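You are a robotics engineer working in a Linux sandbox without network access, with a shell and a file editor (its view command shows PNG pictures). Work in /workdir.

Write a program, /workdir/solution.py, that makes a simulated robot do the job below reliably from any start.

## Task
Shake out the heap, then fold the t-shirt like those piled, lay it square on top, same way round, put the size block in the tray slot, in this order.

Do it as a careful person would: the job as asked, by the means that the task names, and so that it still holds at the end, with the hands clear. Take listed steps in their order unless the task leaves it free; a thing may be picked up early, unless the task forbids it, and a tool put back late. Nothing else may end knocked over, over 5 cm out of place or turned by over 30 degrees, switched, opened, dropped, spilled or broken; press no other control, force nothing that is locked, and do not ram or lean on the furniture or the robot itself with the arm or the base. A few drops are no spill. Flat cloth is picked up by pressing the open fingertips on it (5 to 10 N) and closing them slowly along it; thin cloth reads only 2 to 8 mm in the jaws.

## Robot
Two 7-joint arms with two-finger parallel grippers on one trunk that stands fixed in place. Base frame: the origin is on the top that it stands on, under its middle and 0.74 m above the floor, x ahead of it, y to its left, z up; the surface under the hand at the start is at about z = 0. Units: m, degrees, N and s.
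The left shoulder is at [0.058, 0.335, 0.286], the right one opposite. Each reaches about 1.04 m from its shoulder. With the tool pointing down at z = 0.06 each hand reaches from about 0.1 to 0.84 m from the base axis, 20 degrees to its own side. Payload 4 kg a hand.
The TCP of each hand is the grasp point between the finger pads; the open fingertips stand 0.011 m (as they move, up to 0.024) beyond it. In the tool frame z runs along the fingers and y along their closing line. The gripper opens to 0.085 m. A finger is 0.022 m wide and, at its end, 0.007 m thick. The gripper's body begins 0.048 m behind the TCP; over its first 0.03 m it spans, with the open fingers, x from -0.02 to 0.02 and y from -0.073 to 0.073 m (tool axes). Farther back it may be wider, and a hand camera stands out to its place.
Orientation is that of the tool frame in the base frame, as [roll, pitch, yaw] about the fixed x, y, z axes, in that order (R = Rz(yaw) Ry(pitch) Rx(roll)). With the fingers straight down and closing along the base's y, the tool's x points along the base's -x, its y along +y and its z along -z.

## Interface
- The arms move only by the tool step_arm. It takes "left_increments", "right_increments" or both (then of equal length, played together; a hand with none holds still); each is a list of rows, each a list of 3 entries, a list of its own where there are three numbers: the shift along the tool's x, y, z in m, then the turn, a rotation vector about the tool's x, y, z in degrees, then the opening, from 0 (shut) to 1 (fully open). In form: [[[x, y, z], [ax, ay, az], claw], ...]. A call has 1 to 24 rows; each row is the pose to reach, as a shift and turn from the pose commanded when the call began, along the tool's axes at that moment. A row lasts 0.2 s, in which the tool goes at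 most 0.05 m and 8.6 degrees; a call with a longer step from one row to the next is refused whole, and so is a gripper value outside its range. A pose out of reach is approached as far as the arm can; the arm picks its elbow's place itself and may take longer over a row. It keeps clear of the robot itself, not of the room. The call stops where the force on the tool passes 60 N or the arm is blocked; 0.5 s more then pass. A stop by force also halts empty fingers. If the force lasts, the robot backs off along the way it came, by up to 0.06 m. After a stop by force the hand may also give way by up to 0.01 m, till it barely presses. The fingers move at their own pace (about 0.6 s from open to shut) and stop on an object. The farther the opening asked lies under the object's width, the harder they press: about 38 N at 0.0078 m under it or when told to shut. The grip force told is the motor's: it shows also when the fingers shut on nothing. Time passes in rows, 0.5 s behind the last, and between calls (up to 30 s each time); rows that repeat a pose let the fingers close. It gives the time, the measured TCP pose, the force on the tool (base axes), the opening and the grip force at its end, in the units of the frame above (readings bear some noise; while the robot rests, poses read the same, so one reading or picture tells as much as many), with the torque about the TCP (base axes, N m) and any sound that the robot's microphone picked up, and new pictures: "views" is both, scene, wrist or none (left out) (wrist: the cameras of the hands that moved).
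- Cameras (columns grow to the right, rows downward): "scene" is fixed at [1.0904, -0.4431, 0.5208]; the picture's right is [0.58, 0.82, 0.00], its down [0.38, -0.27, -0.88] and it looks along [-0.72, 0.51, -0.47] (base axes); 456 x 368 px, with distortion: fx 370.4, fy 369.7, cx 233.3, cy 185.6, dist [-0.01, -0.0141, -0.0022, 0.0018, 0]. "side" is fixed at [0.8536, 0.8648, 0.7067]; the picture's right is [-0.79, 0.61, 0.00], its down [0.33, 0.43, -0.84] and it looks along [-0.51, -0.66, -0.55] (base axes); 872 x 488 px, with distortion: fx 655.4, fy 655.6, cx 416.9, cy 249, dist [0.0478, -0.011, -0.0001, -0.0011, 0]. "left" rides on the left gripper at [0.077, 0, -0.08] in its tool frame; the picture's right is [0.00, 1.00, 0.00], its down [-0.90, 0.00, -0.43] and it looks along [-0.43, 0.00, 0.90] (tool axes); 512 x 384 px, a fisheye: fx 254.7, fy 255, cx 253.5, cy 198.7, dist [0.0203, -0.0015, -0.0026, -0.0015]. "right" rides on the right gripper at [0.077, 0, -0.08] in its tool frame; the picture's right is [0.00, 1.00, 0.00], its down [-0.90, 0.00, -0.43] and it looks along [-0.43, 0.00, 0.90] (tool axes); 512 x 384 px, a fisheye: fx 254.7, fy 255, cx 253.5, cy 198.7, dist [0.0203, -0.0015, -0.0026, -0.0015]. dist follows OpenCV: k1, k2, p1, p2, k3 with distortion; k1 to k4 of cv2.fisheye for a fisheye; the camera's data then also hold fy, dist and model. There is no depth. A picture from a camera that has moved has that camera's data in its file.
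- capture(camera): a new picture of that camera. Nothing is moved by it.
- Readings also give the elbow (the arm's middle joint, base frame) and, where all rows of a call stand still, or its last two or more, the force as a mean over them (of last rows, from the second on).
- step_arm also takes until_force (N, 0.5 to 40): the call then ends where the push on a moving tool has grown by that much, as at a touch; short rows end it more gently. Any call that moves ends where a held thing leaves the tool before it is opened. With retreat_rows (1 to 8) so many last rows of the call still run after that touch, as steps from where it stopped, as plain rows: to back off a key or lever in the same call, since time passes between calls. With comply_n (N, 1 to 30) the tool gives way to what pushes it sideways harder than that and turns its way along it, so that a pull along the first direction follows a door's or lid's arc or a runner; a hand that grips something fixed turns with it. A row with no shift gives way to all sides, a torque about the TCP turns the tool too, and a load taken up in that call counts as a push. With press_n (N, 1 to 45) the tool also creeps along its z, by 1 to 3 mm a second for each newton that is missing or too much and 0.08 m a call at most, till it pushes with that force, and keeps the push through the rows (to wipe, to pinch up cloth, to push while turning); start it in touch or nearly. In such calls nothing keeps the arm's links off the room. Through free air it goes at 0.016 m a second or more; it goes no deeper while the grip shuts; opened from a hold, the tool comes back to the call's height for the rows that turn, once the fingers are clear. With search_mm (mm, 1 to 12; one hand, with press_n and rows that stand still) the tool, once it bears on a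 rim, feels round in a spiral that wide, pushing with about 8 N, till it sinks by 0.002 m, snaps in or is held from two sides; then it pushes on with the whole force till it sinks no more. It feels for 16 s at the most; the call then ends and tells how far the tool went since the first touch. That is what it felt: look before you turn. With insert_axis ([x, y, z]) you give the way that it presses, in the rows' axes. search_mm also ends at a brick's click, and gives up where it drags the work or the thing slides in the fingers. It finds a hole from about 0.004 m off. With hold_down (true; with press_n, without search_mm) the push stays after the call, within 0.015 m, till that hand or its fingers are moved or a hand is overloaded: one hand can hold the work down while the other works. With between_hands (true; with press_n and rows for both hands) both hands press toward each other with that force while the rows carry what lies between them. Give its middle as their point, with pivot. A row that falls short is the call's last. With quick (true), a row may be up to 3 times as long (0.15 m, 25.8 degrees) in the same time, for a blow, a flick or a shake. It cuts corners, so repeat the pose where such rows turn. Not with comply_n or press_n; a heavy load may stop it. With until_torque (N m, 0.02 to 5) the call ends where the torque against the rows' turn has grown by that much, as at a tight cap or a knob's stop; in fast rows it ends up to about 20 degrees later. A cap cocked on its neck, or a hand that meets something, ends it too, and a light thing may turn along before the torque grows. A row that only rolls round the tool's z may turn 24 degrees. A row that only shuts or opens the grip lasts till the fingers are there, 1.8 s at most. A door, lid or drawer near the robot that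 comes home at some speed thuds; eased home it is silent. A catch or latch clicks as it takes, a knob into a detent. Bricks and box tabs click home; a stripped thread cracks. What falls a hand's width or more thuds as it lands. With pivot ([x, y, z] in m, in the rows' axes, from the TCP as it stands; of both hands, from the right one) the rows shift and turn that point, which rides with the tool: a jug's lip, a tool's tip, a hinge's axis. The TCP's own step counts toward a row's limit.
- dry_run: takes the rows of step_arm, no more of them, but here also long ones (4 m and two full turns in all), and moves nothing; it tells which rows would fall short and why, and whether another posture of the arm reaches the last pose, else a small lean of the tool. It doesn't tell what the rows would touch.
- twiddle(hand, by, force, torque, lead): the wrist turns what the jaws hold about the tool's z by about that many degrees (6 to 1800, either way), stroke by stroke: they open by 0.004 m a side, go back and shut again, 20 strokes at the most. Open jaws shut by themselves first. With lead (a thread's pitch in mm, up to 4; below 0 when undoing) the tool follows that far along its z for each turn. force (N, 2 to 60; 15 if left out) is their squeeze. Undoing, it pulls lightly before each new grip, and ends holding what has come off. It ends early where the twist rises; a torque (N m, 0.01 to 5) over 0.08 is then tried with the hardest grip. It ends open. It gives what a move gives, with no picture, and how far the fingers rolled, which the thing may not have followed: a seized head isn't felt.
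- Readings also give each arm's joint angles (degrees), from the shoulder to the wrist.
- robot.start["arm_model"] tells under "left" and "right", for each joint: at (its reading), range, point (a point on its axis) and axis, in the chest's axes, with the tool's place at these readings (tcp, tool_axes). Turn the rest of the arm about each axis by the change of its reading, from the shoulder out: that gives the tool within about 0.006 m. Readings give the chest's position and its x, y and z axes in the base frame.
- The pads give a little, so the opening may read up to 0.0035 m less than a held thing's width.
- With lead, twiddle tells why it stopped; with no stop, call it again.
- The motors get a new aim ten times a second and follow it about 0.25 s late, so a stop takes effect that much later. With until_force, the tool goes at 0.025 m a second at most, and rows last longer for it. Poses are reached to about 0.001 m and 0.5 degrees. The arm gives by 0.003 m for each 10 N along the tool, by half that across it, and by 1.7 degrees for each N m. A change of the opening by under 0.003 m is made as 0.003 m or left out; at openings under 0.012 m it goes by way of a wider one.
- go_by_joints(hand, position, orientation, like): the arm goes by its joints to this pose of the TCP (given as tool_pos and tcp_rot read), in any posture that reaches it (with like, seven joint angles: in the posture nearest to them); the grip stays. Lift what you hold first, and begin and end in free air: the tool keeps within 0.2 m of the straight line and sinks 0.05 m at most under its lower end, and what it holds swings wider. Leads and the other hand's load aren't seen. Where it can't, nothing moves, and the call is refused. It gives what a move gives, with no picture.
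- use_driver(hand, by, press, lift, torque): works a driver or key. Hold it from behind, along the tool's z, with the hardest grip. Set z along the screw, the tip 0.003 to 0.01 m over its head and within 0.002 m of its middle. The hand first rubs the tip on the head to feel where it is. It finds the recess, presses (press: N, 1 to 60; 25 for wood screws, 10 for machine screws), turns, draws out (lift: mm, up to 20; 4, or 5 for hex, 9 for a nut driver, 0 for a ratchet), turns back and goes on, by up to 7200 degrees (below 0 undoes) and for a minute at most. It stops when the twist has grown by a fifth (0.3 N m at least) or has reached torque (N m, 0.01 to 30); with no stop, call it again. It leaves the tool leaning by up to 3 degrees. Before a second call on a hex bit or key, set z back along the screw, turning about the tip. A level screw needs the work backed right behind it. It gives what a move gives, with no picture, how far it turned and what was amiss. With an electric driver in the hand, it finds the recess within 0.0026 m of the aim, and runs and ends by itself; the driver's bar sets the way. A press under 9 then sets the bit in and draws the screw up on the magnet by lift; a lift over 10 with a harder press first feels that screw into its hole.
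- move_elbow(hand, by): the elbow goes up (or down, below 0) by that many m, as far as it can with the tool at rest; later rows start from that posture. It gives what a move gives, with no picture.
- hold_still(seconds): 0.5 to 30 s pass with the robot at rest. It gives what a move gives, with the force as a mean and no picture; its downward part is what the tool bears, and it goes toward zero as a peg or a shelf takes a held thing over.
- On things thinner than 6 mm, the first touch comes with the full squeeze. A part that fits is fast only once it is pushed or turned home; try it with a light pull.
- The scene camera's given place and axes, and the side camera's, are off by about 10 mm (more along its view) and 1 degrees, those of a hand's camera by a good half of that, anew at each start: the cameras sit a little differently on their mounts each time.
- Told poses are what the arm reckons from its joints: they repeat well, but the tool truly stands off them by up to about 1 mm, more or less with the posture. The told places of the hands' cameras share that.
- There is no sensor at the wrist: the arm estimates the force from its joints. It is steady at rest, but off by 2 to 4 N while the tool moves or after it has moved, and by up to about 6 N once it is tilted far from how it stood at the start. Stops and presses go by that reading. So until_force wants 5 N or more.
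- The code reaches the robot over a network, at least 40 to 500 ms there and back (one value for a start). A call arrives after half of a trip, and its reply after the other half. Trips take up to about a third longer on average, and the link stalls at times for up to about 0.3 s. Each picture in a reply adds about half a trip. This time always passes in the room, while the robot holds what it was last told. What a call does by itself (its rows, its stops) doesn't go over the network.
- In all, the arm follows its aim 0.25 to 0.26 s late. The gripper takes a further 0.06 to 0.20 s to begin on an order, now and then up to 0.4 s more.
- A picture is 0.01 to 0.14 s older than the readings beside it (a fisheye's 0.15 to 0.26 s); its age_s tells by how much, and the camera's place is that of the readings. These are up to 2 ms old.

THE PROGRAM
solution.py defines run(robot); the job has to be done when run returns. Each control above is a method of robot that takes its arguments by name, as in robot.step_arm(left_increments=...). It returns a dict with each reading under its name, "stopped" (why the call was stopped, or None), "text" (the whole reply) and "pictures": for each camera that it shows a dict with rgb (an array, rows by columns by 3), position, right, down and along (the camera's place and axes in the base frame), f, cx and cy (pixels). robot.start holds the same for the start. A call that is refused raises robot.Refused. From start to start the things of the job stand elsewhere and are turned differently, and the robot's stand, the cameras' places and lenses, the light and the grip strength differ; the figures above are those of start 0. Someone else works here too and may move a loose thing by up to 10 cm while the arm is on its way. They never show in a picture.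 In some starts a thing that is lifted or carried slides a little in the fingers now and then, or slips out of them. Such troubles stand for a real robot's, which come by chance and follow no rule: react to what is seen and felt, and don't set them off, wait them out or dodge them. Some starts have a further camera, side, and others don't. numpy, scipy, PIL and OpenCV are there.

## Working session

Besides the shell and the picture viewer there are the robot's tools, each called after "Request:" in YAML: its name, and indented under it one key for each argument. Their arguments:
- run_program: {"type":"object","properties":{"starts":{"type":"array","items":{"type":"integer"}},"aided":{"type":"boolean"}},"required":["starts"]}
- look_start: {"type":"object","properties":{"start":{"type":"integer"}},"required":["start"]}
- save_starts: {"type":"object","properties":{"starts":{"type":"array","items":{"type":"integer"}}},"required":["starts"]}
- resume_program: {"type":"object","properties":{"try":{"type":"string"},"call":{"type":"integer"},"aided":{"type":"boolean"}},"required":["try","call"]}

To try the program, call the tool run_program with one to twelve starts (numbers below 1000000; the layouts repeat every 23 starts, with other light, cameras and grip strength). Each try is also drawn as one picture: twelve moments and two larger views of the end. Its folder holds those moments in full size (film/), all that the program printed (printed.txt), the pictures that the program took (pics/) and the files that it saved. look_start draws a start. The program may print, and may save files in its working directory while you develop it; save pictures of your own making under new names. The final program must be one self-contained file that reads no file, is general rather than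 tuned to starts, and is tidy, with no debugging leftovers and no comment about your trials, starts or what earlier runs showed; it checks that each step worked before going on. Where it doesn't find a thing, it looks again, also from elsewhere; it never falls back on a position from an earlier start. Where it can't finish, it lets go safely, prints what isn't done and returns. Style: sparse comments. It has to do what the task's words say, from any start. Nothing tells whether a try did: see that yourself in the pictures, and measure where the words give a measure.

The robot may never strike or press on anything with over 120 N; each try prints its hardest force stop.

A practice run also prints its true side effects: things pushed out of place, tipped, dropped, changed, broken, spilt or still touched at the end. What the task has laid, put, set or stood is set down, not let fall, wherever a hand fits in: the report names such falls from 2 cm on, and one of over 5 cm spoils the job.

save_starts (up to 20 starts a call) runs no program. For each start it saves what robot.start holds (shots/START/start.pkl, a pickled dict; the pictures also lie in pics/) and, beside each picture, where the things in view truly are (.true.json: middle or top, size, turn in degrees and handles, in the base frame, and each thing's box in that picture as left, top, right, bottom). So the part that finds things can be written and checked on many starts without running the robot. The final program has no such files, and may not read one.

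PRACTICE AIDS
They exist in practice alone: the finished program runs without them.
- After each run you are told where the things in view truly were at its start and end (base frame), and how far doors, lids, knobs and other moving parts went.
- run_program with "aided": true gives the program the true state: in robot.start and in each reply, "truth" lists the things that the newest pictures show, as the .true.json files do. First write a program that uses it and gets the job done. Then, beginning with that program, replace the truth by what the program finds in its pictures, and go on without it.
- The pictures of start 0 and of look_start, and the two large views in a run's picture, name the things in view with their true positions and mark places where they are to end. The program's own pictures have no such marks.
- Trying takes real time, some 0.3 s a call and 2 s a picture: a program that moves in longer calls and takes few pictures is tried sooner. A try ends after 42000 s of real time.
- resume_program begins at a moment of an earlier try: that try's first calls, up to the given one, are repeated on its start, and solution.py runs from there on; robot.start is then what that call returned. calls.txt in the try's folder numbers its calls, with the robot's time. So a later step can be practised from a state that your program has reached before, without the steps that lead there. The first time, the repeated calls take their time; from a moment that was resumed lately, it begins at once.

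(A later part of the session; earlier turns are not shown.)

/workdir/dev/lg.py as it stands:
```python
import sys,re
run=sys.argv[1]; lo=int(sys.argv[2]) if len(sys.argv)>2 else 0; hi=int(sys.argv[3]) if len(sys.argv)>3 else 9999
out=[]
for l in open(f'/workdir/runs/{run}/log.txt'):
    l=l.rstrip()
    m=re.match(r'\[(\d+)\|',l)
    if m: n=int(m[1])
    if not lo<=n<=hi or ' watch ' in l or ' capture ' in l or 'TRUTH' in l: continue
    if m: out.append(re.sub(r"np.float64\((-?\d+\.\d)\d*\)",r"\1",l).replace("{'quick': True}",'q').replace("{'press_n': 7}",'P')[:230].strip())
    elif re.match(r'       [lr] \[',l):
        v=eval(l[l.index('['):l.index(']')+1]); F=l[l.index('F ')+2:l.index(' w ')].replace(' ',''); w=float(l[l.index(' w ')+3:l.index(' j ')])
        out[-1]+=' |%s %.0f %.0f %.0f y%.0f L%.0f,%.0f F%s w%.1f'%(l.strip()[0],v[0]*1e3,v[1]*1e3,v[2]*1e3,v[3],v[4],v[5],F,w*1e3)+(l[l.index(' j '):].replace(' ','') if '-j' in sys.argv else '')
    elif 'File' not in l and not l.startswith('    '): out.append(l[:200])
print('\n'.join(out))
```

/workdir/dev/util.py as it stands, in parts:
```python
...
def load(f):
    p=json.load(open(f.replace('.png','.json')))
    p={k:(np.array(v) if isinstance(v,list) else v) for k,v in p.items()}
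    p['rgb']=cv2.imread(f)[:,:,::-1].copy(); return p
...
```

View /workdir/out/v.png

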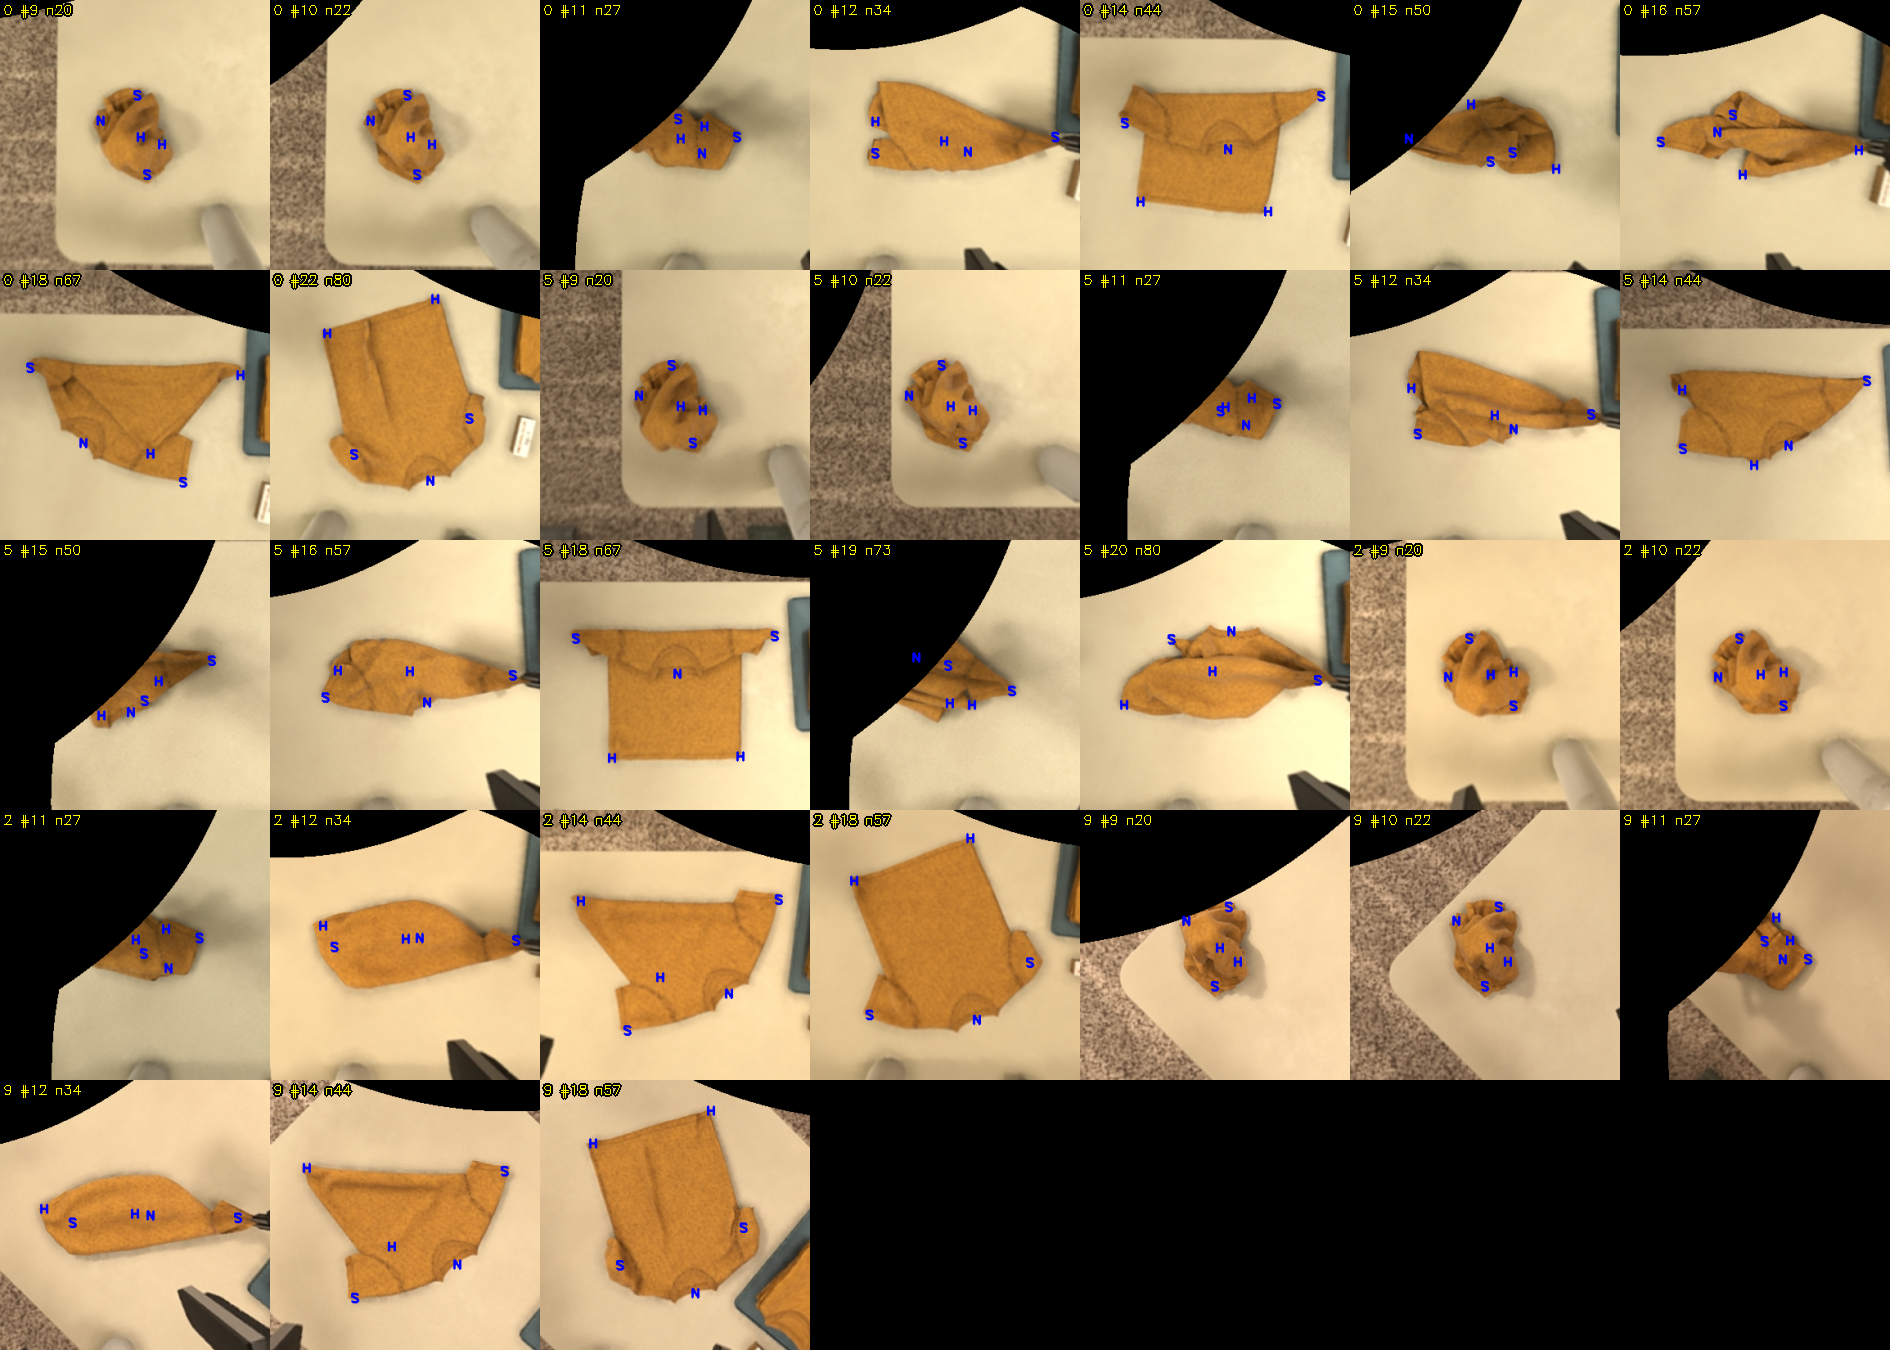

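```bash
cd /workdir && grep -H "TRUTH flat" runs/011_*/log.txt | sed -e 's/.*011_//' -e "s/\/log.*'top_z'/ top/" -e "s/'own_corners.*'lies_open'/ open/" ; grep -H "\] neck" runs/011_*/log.txt | sed -e 's/.*011_//' ; for k in 0 1 2 7 9 12 13 15 17 19 22; do echo $k; python dev/lg.py 011_start$k | grep -E "pinch<take \(9\)|carry<stack" | tail -4 | cut -c1-170; done
```

```text
start0 top: 0.039,  open: 0.88, 'neck': [0.187, 0.089, 0.002]}
start1 top: 0.029,  open: 0.85, 'neck': [0.251, 0.167, 0.002]}
start12 top: 0.032,  open: 0.78, 'neck': [0.252, -0.037, 0.002]}
start13 top: 0.03,  open: 0.85, 'neck': [0.252, -0.027, 0.002]}
start15 top: 0.033,  open: 0.91, 'neck': [0.262, 0.053, 0.002]}
start17 top: 0.028,  open: 0.85, 'neck': [0.202, 0.099, 0.002]}
start19 top: 0.029,  open: 0.93, 'neck': [0.229, 0.078, 0.002]}
start2 top: 0.024,  open: 0.94, 'neck': [0.199, 0.117, 0.002]}
start22 top: 0.031,  open: 0.88, 'neck': [0.199, 0.252, 0.002]}
start7 top: 0.033,  open: 0.88, 'neck': [0.201, -0.008, 0.002]}
start9 top: 0.032,  open: 0.89, 'neck': [0.25, 0.115, 0.002]}
start0/log.txt:[80|205.2|6636] neck Frame(origin=array([0.192, 0.093]), angle=np.float64(196.68630889964086)) 0.002526713456826566
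start1/log.txt:[57|146.8|4353] neck Frame(origin=array([0.25, 0.17]), angle=np.float64(199.30944337700456)) 0.004169897298542033
start12/log.txt:[57|150.4|4723] neck Frame(origin=array([ 0.254, -0.031]), angle=np.float64(202.5770560933408)) 0.005901779198799852
start13/log.txt:[55|142.1|4233] neck Frame(origin=array([ 0.254, -0.023]), angle=np.float64(201.07221828025064)) 0.003994251662233707
start15/log.txt:[57|130.9|4548] neck Frame(origin=array([0.263, 0.054]), angle=np.float64(197.74218364619387)) 0.0022640181744185595
start17/log.txt:[57|134.9|4293] neck Frame(origin=array([0.201, 0.098]), angle=np.float64(200.99060998120774)) 0.003669882323989342
start19/log.txt:[57|134.4|4176] neck Frame(origin=array([0.231, 0.08 ]), angle=np.float64(196.45589368907574)) 0.0015773035760836994
start2/log.txt:[57|141.1|4313] neck Frame(origin=array([0.201, 0.121]), angle=np.float64(201.90087121257008)) 0.0017534412282935116
start22/log.txt:[57|149.8|4528] neck Frame(origin=array([0.204, 0.249]), angle=np.float64(196.5442770758618)) 0.0014083617847786033
start7/log.txt:[57|141.1|4640] neck Frame(origin=array([ 0.208, -0.008]), angle=np.float64(196.115352583194)) 0.00163131554385196
start9/log.txt:[57|131.7|4214] neck Frame(origin=array([0.254, 0.115]), angle=np.float64(195.32111660107452)) 0.002001780812052633
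0
[72|189.7|6171]  pinch<take (9) P |l 548 369 2 y-154 L-0,0 F[-1.2,-1.3,7.0] w3.5 |r 399 209 3 y-111 L0,0 F[1.2,-0.2,6.8] w4.4
[83|219.9|6993]  pinch<take (9) P |l 603 116 2 y-164 L0,-0 F[-2.6,-1.9,6.6] w4.0 |r 250 15 3 y-161 L0,0 F[1.2,-0.8,7.1] w4.4
[105|258.9|7763]  pinch<take (9) P |l 429 183 5 y-60 L5,-8 F[0.5,-0.7,7.2] w4.4 |r 491 77 5 y-60 L-2,5 F[-0.2,0.4,6.5] w5.5
[107|262.2|7837]  carry<stack (8) |l 429 185 278 y-60 L4,-6 F[-1.2,-0.3,-1.2] w3.5 |r 493 77 274 y-60 L-5,4 F[-0.2,-1.0,-0.5] w5.5
1
[82|202.4|6375]  pinch<take (9) {'press_n': 10} |l 404 194 4 y-217 L4,-3 F[-1.7,-1.5,10.1] w7.2 |r 462 100 5 y-240 L-4,8 F[1.1,2.1,9.6] w8.4
[84|205.5|6548]  carry<stack (8) |l 403 196 277 y-217 L-2,-6 F[-1.0,-1.3,-0.2] w6.8 |r 463 98 275 y-240 L1,5 F[1.2,1.6,-0.6] w7.2
[87|210.3|6756]  carry<stack (10) |l 380 -122 278 y-236 L-3,-4 F[-1.3,-0.7,0.1] w6.8 |r 404 -233 281 y-258 L3,4 F[1.5,0.9,0.5] w7.2
[90|215.5|7001]  carry<stack (12) |l 608 -74 70 y-236 L-4,-5 F[-1.5,-0.8,-0.1] w6.8 |r 634 -186 73 y-258 L4,4 F[0.6,1.4,2.0] w7.2
2
[82|187.0|5735]  pinch<take (9) {'press_n': 10} |l 433 176 5 y-216 L4,-3 F[-2.1,-2.2,11.6] w7.2 |r 495 80 5 y-239 L-3,7 F[1.3,0.8,9.7] w6.8
[84|190.5|5933]  carry<stack (8) |l 432 179 274 y-216 L-2,-5 F[-1.0,-1.1,-0.8] w6.8 |r 497 76 273 y-239 L1,6 F[1.4,-0.5,-1.5] w6.4
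[87|194.7|6129]  carry<stack (10) |l 372 -125 281 y-254 L-4,-3 F[-1.5,-0.1,-0.4] w6.4 |r 360 -243 281 y-277 L3,3 F[2.3,0.3,-1.5] w6.0
[90|199.6|6384]  carry<stack (13) |l 634 -153 71 y-255 L-3,-15 F[-0.7,-0.5,0.5] w6.4 |r 622 -272 72 y-277 L-10,1 F[1.5,1.4,-1.4] w6.0
7
[82|186.1|6354]  pinch<take (9) {'press_n': 10} |l 393 41 4 y-238 L3,-5 F[-1.3,-1.2,9.9] w8.4 |r 461 -64 4 y-238 L-3,5 F[-1.8,-1.0,10.0] w6.0
[84|189.1|6516]  carry<stack (8) |l 391 44 275 y-238 L3,-4 F[0.1,-1.4,-1.3] w4.5 |r 462 -67 273 y-238 L-4,4 F[-0.6,0.6,-1.8] w6.0
[87|193.3|6708]  carry<stack (13) |l 321 -400 280 y-267 L5,-22 F[0.5,-0.3,-0.4] w4.5 |r 329 -530 279 y-267 L-0,-0 F[-0.9,1.0,-0.5] w5.1
[90|198.0|6986]  carry<stack (12) |l 553 -385 72 y-267 L15,-24 F[0.1,-1.0,-1.7] w4.5 |r 562 -513 71 y-266 L-0,0 F[-1.5,0.8,0.6] w5.1
9
[82|169.4|5511]  pinch<take (9) {'press_n': 10} |l 476 206 5 y-59 L5,-8 F[0.2,-1.5,10.8] w7.2 |r 533 114 5 y-82 L-1,6 F[-2.9,2.4,10.0] w7.6
[84|172.6|5707]  carry<stack (8) |l 475 209 275 y-59 L4,-3 F[0.9,-2.0,-0.7] w6.5 |r 534 112 270 y-82 L-4,6 F[-1.7,0.8,-0.5] w7.2
[87|176.4|5895]  carry<stack (13) |l 153 -11 279 y-128 L1,-6 F[-0.7,-0.5,-0.2] w6.5 |r 86 -101 278 y-151 L-0,5 F[-0.2,1.7,-0.3] w6.7
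[90|179.8|6135]  carry<stack (13) |l 365 -174 72 y-129 L1,-6 F[-1.8,-0.9,0.1] w6.5 |r 293 -264 72 y-152 L-0,5 F[-1.5,2.4,0.7] w6.7
12
[82|205.8|6623]  pinch<take (9) P |l 439 48 5 y-238 L3,-5 F[0.2,-0.2,7.0] w6.8 |r 506 -62 5 y-239 L-3,5 F[-0.9,0.7,6.5] w7.2
[84|209.8|6806]  carry<stack (8) |l 437 50 276 y-238 L2,-4 F[0.9,-1.0,-0.7] w6.5 |r 506 -62 275 y-239 L-3,4 F[-1.1,0.2,1.7] w6.8
[87|214.8|6995]  carry<stack (13) |l 357 -428 278 y-266 L9,-27 F[-2.5,-0.6,-1.6] w6.1 |r 371 -561 281 y-266 L-0,-0 F[0.3,-0.5,0.1] w6.8
[90|220.1|7164]  carry<stack (13) |l 624 -412 71 y-267 L24,-33 F[-1.4,3.4,-0.7] w6.1 |r 632 -544 71 y-268 L2,-4 F[-1.6,-2.6,-1.4] w6.8
13
[80|199.3|6345]  pinch<take (9) P |l 441 38 5 y-260 L1,-3 F[0.3,0.5,6.9] w8.0 |r 494 -46 6 y-238 L-7,12 F[-2.0,0.7,7.9] w8.4
[82|203.3|6562]  carry<stack (8) |l 440 41 276 y-260 L16,-8 F[0.6,-1.3,-0.8] w7.6 |r 495 -48 275 y-238 L-2,-16 F[-0.5,1.2,1.2] w8.0
[85|208.0|6755]  carry<stack (10) |l 384 -296 279 y-290 L5,-10 F[0.9,0.9,0.0] w7.6 |r 387 -399 281 y-268 L-3,3 F[-1.1,0.4,0.0] w8.0
[88|213.5|7000]  carry<stack (12) |l 617 -288 71 y-290 L15,-16 F[-1.2,-0.1,0.8] w7.6 |r 620 -391 72 y-267 L1,-1 F[-1.3,1.1,0.5] w8.0
15
[82|179.7|6346]  pinch<take (9) P |l 482 151 6 y-82 L2,-13 F[0.6,2.2,6.8] w5.9 |r 532 66 4 y-37 L-3,3 F[2.4,-1.2,6.1] w4.9
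[84|182.4|6492]  carry<stack (8) |l 480 152 277 y-82 L-1,-10 F[-1.0,-0.6,-1.2] w5.3 |r 532 66 275 y-37 L5,3 F[0.7,0.9,-0.6] w4.6
[87|186.7|6669]  carry<stack (12) |l 202 -87 280 y-156 L-9,-0 F[-3.1,-1.2,-1.7] w4.9 |r 132 -161 278 y-112 L7,-0 F[2.9,0.9,0.1] w4.6
[90|191.2|6892]  carry<stack (12) |l 358 -233 71 y-156 L-19,3 F[-4.1,0.0,-0.1] w4.6 |r 288 -309 71 y-111 L-7,13 F[3.4,2.0,-0.9] w4.6
17
[82|175.7|5546]  pinch<take (9) {'press_n': 10} |l 426 179 5 y-58 L3,-5 F[2.0,1.4,8.2] w5.9 |r 489 75 4 y-81 L-0,2 F[-1.4,0.1,10.9] w6.8
[84|178.1|5679]  carry<stack (8) |l 424 181 276 y-59 L4,-1 F[1.2,-1.2,0.4] w5.9 |r 490 72 274 y-81 L-4,0 F[-1.1,1.8,-0.6] w6.5
[87|181.7|5888]  carry<stack (9) |l 406 -115 279 y-92 L2,-4 F[0.3,0.1,1.0] w5.9 |r 402 -242 280 y-115 L-2,2 F[-0.5,2.6,-0.7] w6.5
[90|185.5|6133]  carry<stack (13) |l 639 -127 72 y-93 L-3,-14 F[0.1,0.9,1.8] w5.9 |r 632 -254 70 y-116 L-24,2 F[-1.6,3.0,0.0] w6.5
19
[82|175.9|5599]  pinch<take (9) {'press_n': 10} |l 457 179 5 y-60 L4,-6 F[0.9,-1.4,11.1] w6.8 |r 518 75 4 y-82 L-0,3 F[0.3,-0.6,10.1] w6.5
[84|179.3|5784]  carry<stack (8) |l 455 180 276 y-59 L3,-2 F[0.4,-1.2,-1.3] w6.5 |r 519 73 274 y-82 L-4,0 F[1.2,0.3,1.0] w6.5
[87|183.2|6008]  carry<stack (12) |l 194 -73 280 y-130 L-1,-6 F[-0.9,-0.5,-0.3] w5.9 |r 116 -171 281 y-153 L-1,0 F[1.5,2.1,0.7] w5.2
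[90|186.9|6273]  carry<stack (12) |l 375 -226 72 y-132 L-1,-4 F[-0.4,-2.1,0.7] w5.9 |r 295 -321 71 y-154 L-0,3 F[0.8,-0.9,1.5] w5.2
22
[82|203.9|6328]  pinch<take (9) {'press_n': 10} |l 384 271 4 y-216 L-4,3 F[-0.4,-1.0,9.9] w3.3 |r 455 160 4 y-239 L-3,5 F[-0.2,0.3,10.1] w3.7
[84|207.8|6602]  carry<stack (8) |l 382 273 276 y-216 L-1,-2 F[0.4,0.3,-3.2] w3.3 |r 455 156 273 y-238 L0,1 F[-0.9,-0.7,0.9] w3.3
[87|212.2|6937]  carry<stack (10) |l 308 -53 279 y-243 L-2,-1 F[-0.9,1.7,-2.4] w3.3 |r 317 -187 278 y-266 L1,1 F[0.0,0.8,0.0] w3.3
[90|217.7|7341]  carry<stack (13) |l 570 -31 71 y-243 L-1,-1 F[-1.4,0.5,-1.3] w3.3 |r 583 -167 73 y-265 L1,1 F[-2.2,-1.7,-0.4] w3.3
```

View /workdir/runs/011_start19/film.png

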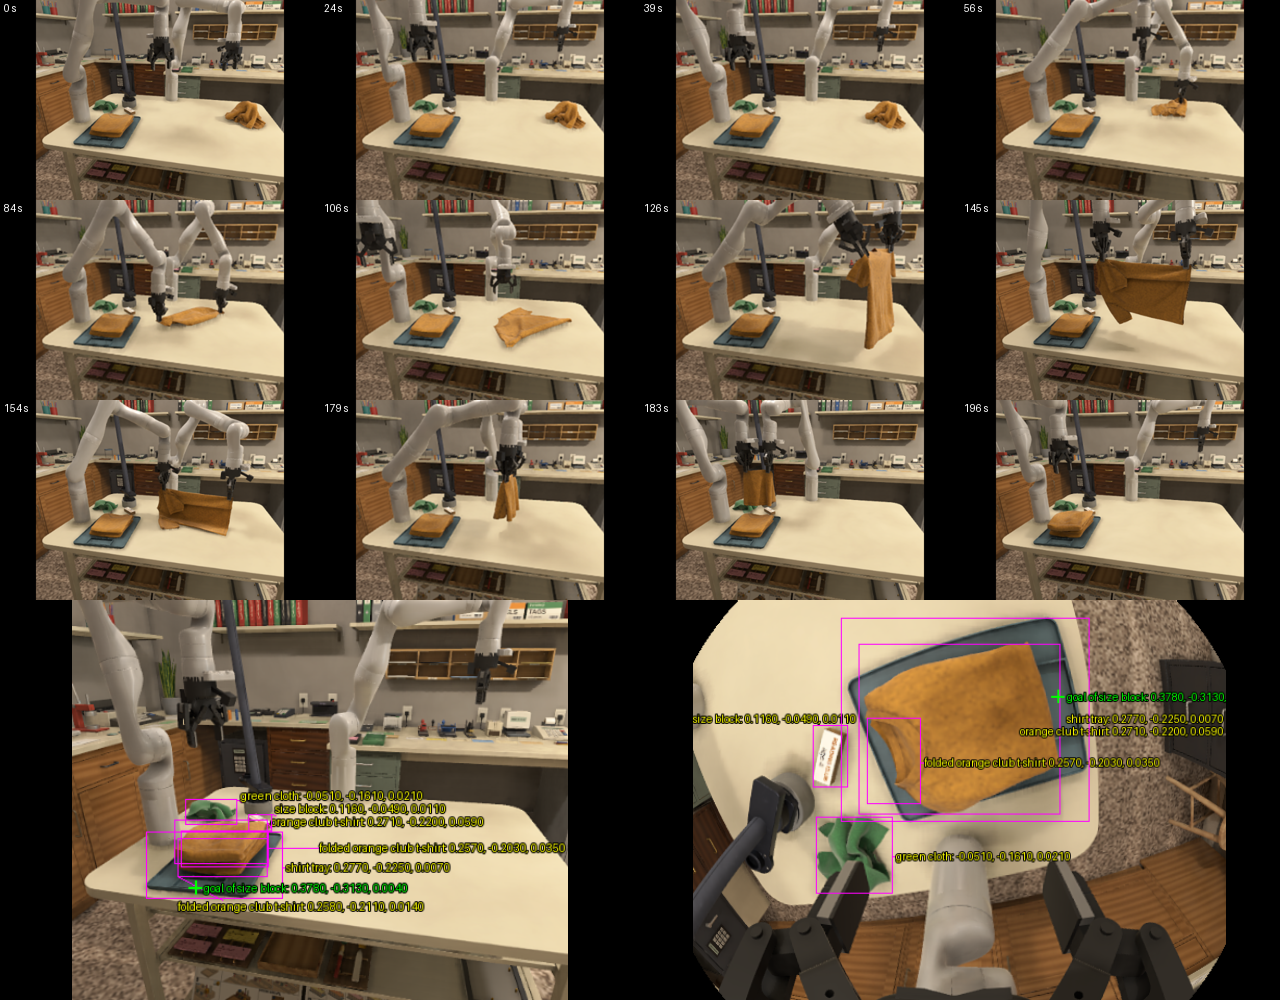

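```bash
cd /workdir && cp -r src dev/src_011 && cat dev/dry.py dev/fake.py mk.sh && cat dev/src.py && python - <<'E'
import pickle
s=pickle.load(open('shots/0/start.pkl','rb'))
print([j['range'] for j in s['arm_model']['left']['joints']] if 'joints' in s['arm_model']['left'] else s['arm_model']['left'])
E
```

```text
"""Runs solution.py on the kinematic fake with scripted silhouettes."""
import sys,os,pickle,numpy as np,cv2,time
sys.path[:0]=['/workdir','/workdir/dev']
from fake import Fake
import solution as M
os.makedirs('/tmp/dry',exist_ok=True); os.chdir('/tmp/dry')
def go(k,ref):
    def survey(c):
        tb,bare,tray,pile=pickle.load(open(f'/workdir/runs/010_start{ref}/maps.pkl','rb'))[:4]
        c.table,c.bare,c.tray,c.pile,c.pile_size=tb,bare|((tb>0)&(M.ROOM.xy[...,1]>0.2)&(M.ROOM.xy[...,0]>0.13)),M.Frame(*tray),M.Frame(*pile),np.array([0.217,0.179])
        for h in M.HANDS: c.arms.unwind(h,(0.5,0.42 if h=='left' else -0.3),0.4)
    M.Cell.survey=survey
    st={}
    def poly(view,P,around):
        g=M.Grid(around,0.55,0.002); m=np.zeros(g.xy.shape[:2],np.uint8)
        cv2.fillPoly(m,[np.round((P-g.corner)/g.step)[:,::-1].astype(np.int32)],1); return M.Cloth(view,g,m>0)
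    def find_cloth(view,table,tray,around,z=0.006):
        names=[]; f=sys._getframe(1)
        while f: names.append(f.f_code.co_name); f=f.f_back
        F=M.Frame(np.array(around,float),0); O=M.both_sides(M.HALF_OUTLINE); box=lambda a,b:np.array([(a,b),(a,-b),(-a,-b),(-a,b)])
        if 'trail' in names: return poly(view,F.world(box(0.05,0.11)),around)
        if 'open_up' in names: return poly(view,F.moved(-0.07,-0.07,-147).world(np.array([p for p in O if p[0]>-0.3]+[(-0.3,0)][:0])),around)
        if 'lay_flat' in names: return poly(view,st['room'].moved(-0.21,0,180).world(O),around)
        if 'fold_sides' in names:
            P=O.copy(); P[:,1]=np.clip(P[:,1],-0.093,0.093); return poly(view,st['room'].moved(0,-0.215,-90).world(P),around)
        return poly(view,F.world(box(0.09,0.07)),around)
    M.find_cloth=find_cloth
    M.Spreading.is_face_up=lambda s,n:(s.cell.look('left',n.world((-0.03,0)),0.26),abs(M.nearest(n.angle,0))>90)[1]
    M.which=lambda r:k
    if not hasattr(M,'FR'): M.FR=M.ClothHands.find_room
    def fr(s,*a): st['room']=M.FR(s,*a); costs.append('[%.2f %.2f %.0f]'%(*st['room'].origin,st['room'].angle)); return st['room']
    M.ClothHands.find_room=fr
    ch=M.Arms.choose
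    def choose(s,*a,**kw):
        r=ch(s,*a,**kw); costs.append('%.0f(%s)'%(r[1],','.join('%.0f'%M.norm(p[4:6]) for p in r[0].values()))); return r
    costs=[]; M.Arms.choose=choose
    t=time.time(); R=Fake(k); M.run(R); M.Arms.choose=ch
    print(k,'robot s %.0f'%R.r['t'],'cpu %.0f'%(time.time()-t),' '.join(costs))
    L=open('log.txt').read()
    if 'Traceback' in L: print(L[L.index('Traceback'):][-1500:])
for a in sys.argv[1:]:
    k,_,ref=a.partition(':'); go(int(k),int(ref or k))
"""Kinematic stand-in for the robot: checks row limits and catches coding errors."""
import pickle, json, numpy as np, sys
from scipy.spatial.transform import Rotation as Rot
class Fake:
    class Refused(Exception): pass
    def __init__(s,k,draw=None):
        s.start=pickle.load(open(f'/workdir/shots/{k}/start.pkl','rb'))
        T={}
        for c in ('scene','side','left','right'):
            for x in json.load(open(f'/workdir/shots/{k}/pics/000_{c}.true.json'))['things']: T[x['name']]=x
        s.truth=list(T.values()); s.start['truth']=s.truth
        s.r={a:b for a,b in s.start.items() if a!='pictures'}; s.draw=draw; s.rows=0
    def _set(s,h,P,R):
        s.r[h+'_tool_pos']=np.round(P,4).tolist(); s.r[h+'_tcp_rot']=Rot.from_matrix(R).as_euler('xyz',degrees=True).tolist()
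    def step_arm(s,quick=False,**kw):
        s.r=dict(s.r); n=0
        for h in ('left','right'):
            rows=kw.get(h+'_increments')
            if rows is None: continue
            assert 1<=len(rows)<=24; n=len(rows)
            P=np.array(s.r[h+'_tool_pos']); R=Rot.from_euler('xyz',s.r[h+'_tcp_rot'],degrees=True).as_matrix()
            p0,r0=np.zeros(3),Rot.identity(); m=3 if quick else 1; sg=-1 if h=='left' else 1; j=list(s.r[h+'_joint angles'])
            sh=np.array([0.06,0.33*-sg])
            for p,rv,c in rows:
                r=Rot.from_rotvec(rv,degrees=True); d=(r0.inv()*r).as_rotvec(degrees=True)
                if np.linalg.norm(np.array(p)-p0)>0.05*m or np.linalg.norm(d)>8.6*m: raise s.Refused(f'{h} step {np.linalg.norm(np.array(p)-p0)} {np.linalg.norm(d)}')
                a=(P+R@p0)[:2]-sh; b=(P+R@p)[:2]-sh
                j[6]+=sg*(-d[2]-np.degrees(np.arctan2(a[0]*b[1]-a[1]*b[0],a@b)))
                if abs(j[6])>175: print('J7 limit',h,j[6])
                W=P+R@p-0.3095*(R@r.as_matrix())[:,2]-np.r_[sh,0.286]
                if not 0.243<np.linalg.norm(W)<0.735: print('REACH',h,np.round(P+R@p,3),round(np.linalg.norm(W),3))
                p0,r0=np.array(p),r
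            s._set(h,P+R@p0,R@r0.as_matrix()); s.r[h+'_joint angles']=j
            s.r[h+'_gripper_width']=max(0.004,c*0.085)
        s.r['t']+=0.2*n+0.8
        return s.r
    def go_by_joints(s,hand,position,orientation,like=None):
        s.r=dict(s.r); s._set(hand,np.array(position),Rot.from_euler('xyz',orientation,degrees=True).as_matrix()); s.r[hand+'_joint angles']=like; return s.r
    def hold_still(s,seconds): return s.r
    def capture(s,camera):
        p=dict(s.start['pictures'][camera])
        if camera in('left','right'):
            P=np.array(s.r[camera+'_tool_pos']); R=Rot.from_euler('xyz',s.r[camera+'_tcp_rot'],degrees=True).as_matrix()
            p.update(position=P+R@[0.077,0,-0.08],right=R@[0,1,0],down=R@[-0.9023,0,-0.4311],along=R@[-0.4311,0,0.9023])
            if s.draw: p['rgb']=s.draw(p)
        return dict(s.r,pictures={camera:p},truth=s.truth)
#!/bin/bash
cd /workdir; cat src/[a-i]_*.py src/z_dev.py src/$1.py > solution.py
from util import *
import lib2 as S
exec(''.join(open(f).read() for f in sorted(glob.glob('/workdir/src/[a-i]_*.py'))))
np.set_printoptions(precision=3,suppress=True,linewidth=200)
def shots(run): return pickle.load(open(glob.glob(f'/workdir/runs/{run}')[0]+'/shots.pkl','rb'))
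{'at': [-25.52, 21.96, 21.1, 78.53, -7.84, 80.92, -133.6], 'range': [[-175.0, 175.0], [-126.0, 126.0], [-175.0, 175.0], [2.0, 145.0], [-175.0, 175.0], [-117.0, 117.0], [-175.0, 175.0]], 'point': [[0.06, 0.33, -0.1283], [0.0577, 0.3349, 0.0], [0.1259, 0.3745, 0.1951], [0.2014, 0.404, 0.3894], [0.3477, 0.5487, 0.3557], [0.4199, 0.6244, 0.339], [0.4201, 0.6243, 0.1715]], 'axis': [[0.0, 0.0, -1.0], [-0.4308, 0.9024, 0.0], [0.3375, 0.1611, 0.9274], [-0.7033, 0.6981, 0.1347], [0.6803, 0.7158, -0.1576], [-0.7248, 0.6889, -0.0001], [0.0002, 0.0001, -1.0]], 'slides': [False, False, False, False, False, False, False], 'tcp': [0.4201, 0.6243, 0.0295], 'tool_axes': [[-1.0, -0.001, -0.0002], [-0.001, 1.0, 0.0001], [0.0002, 0.0001, -1.0]]}
```

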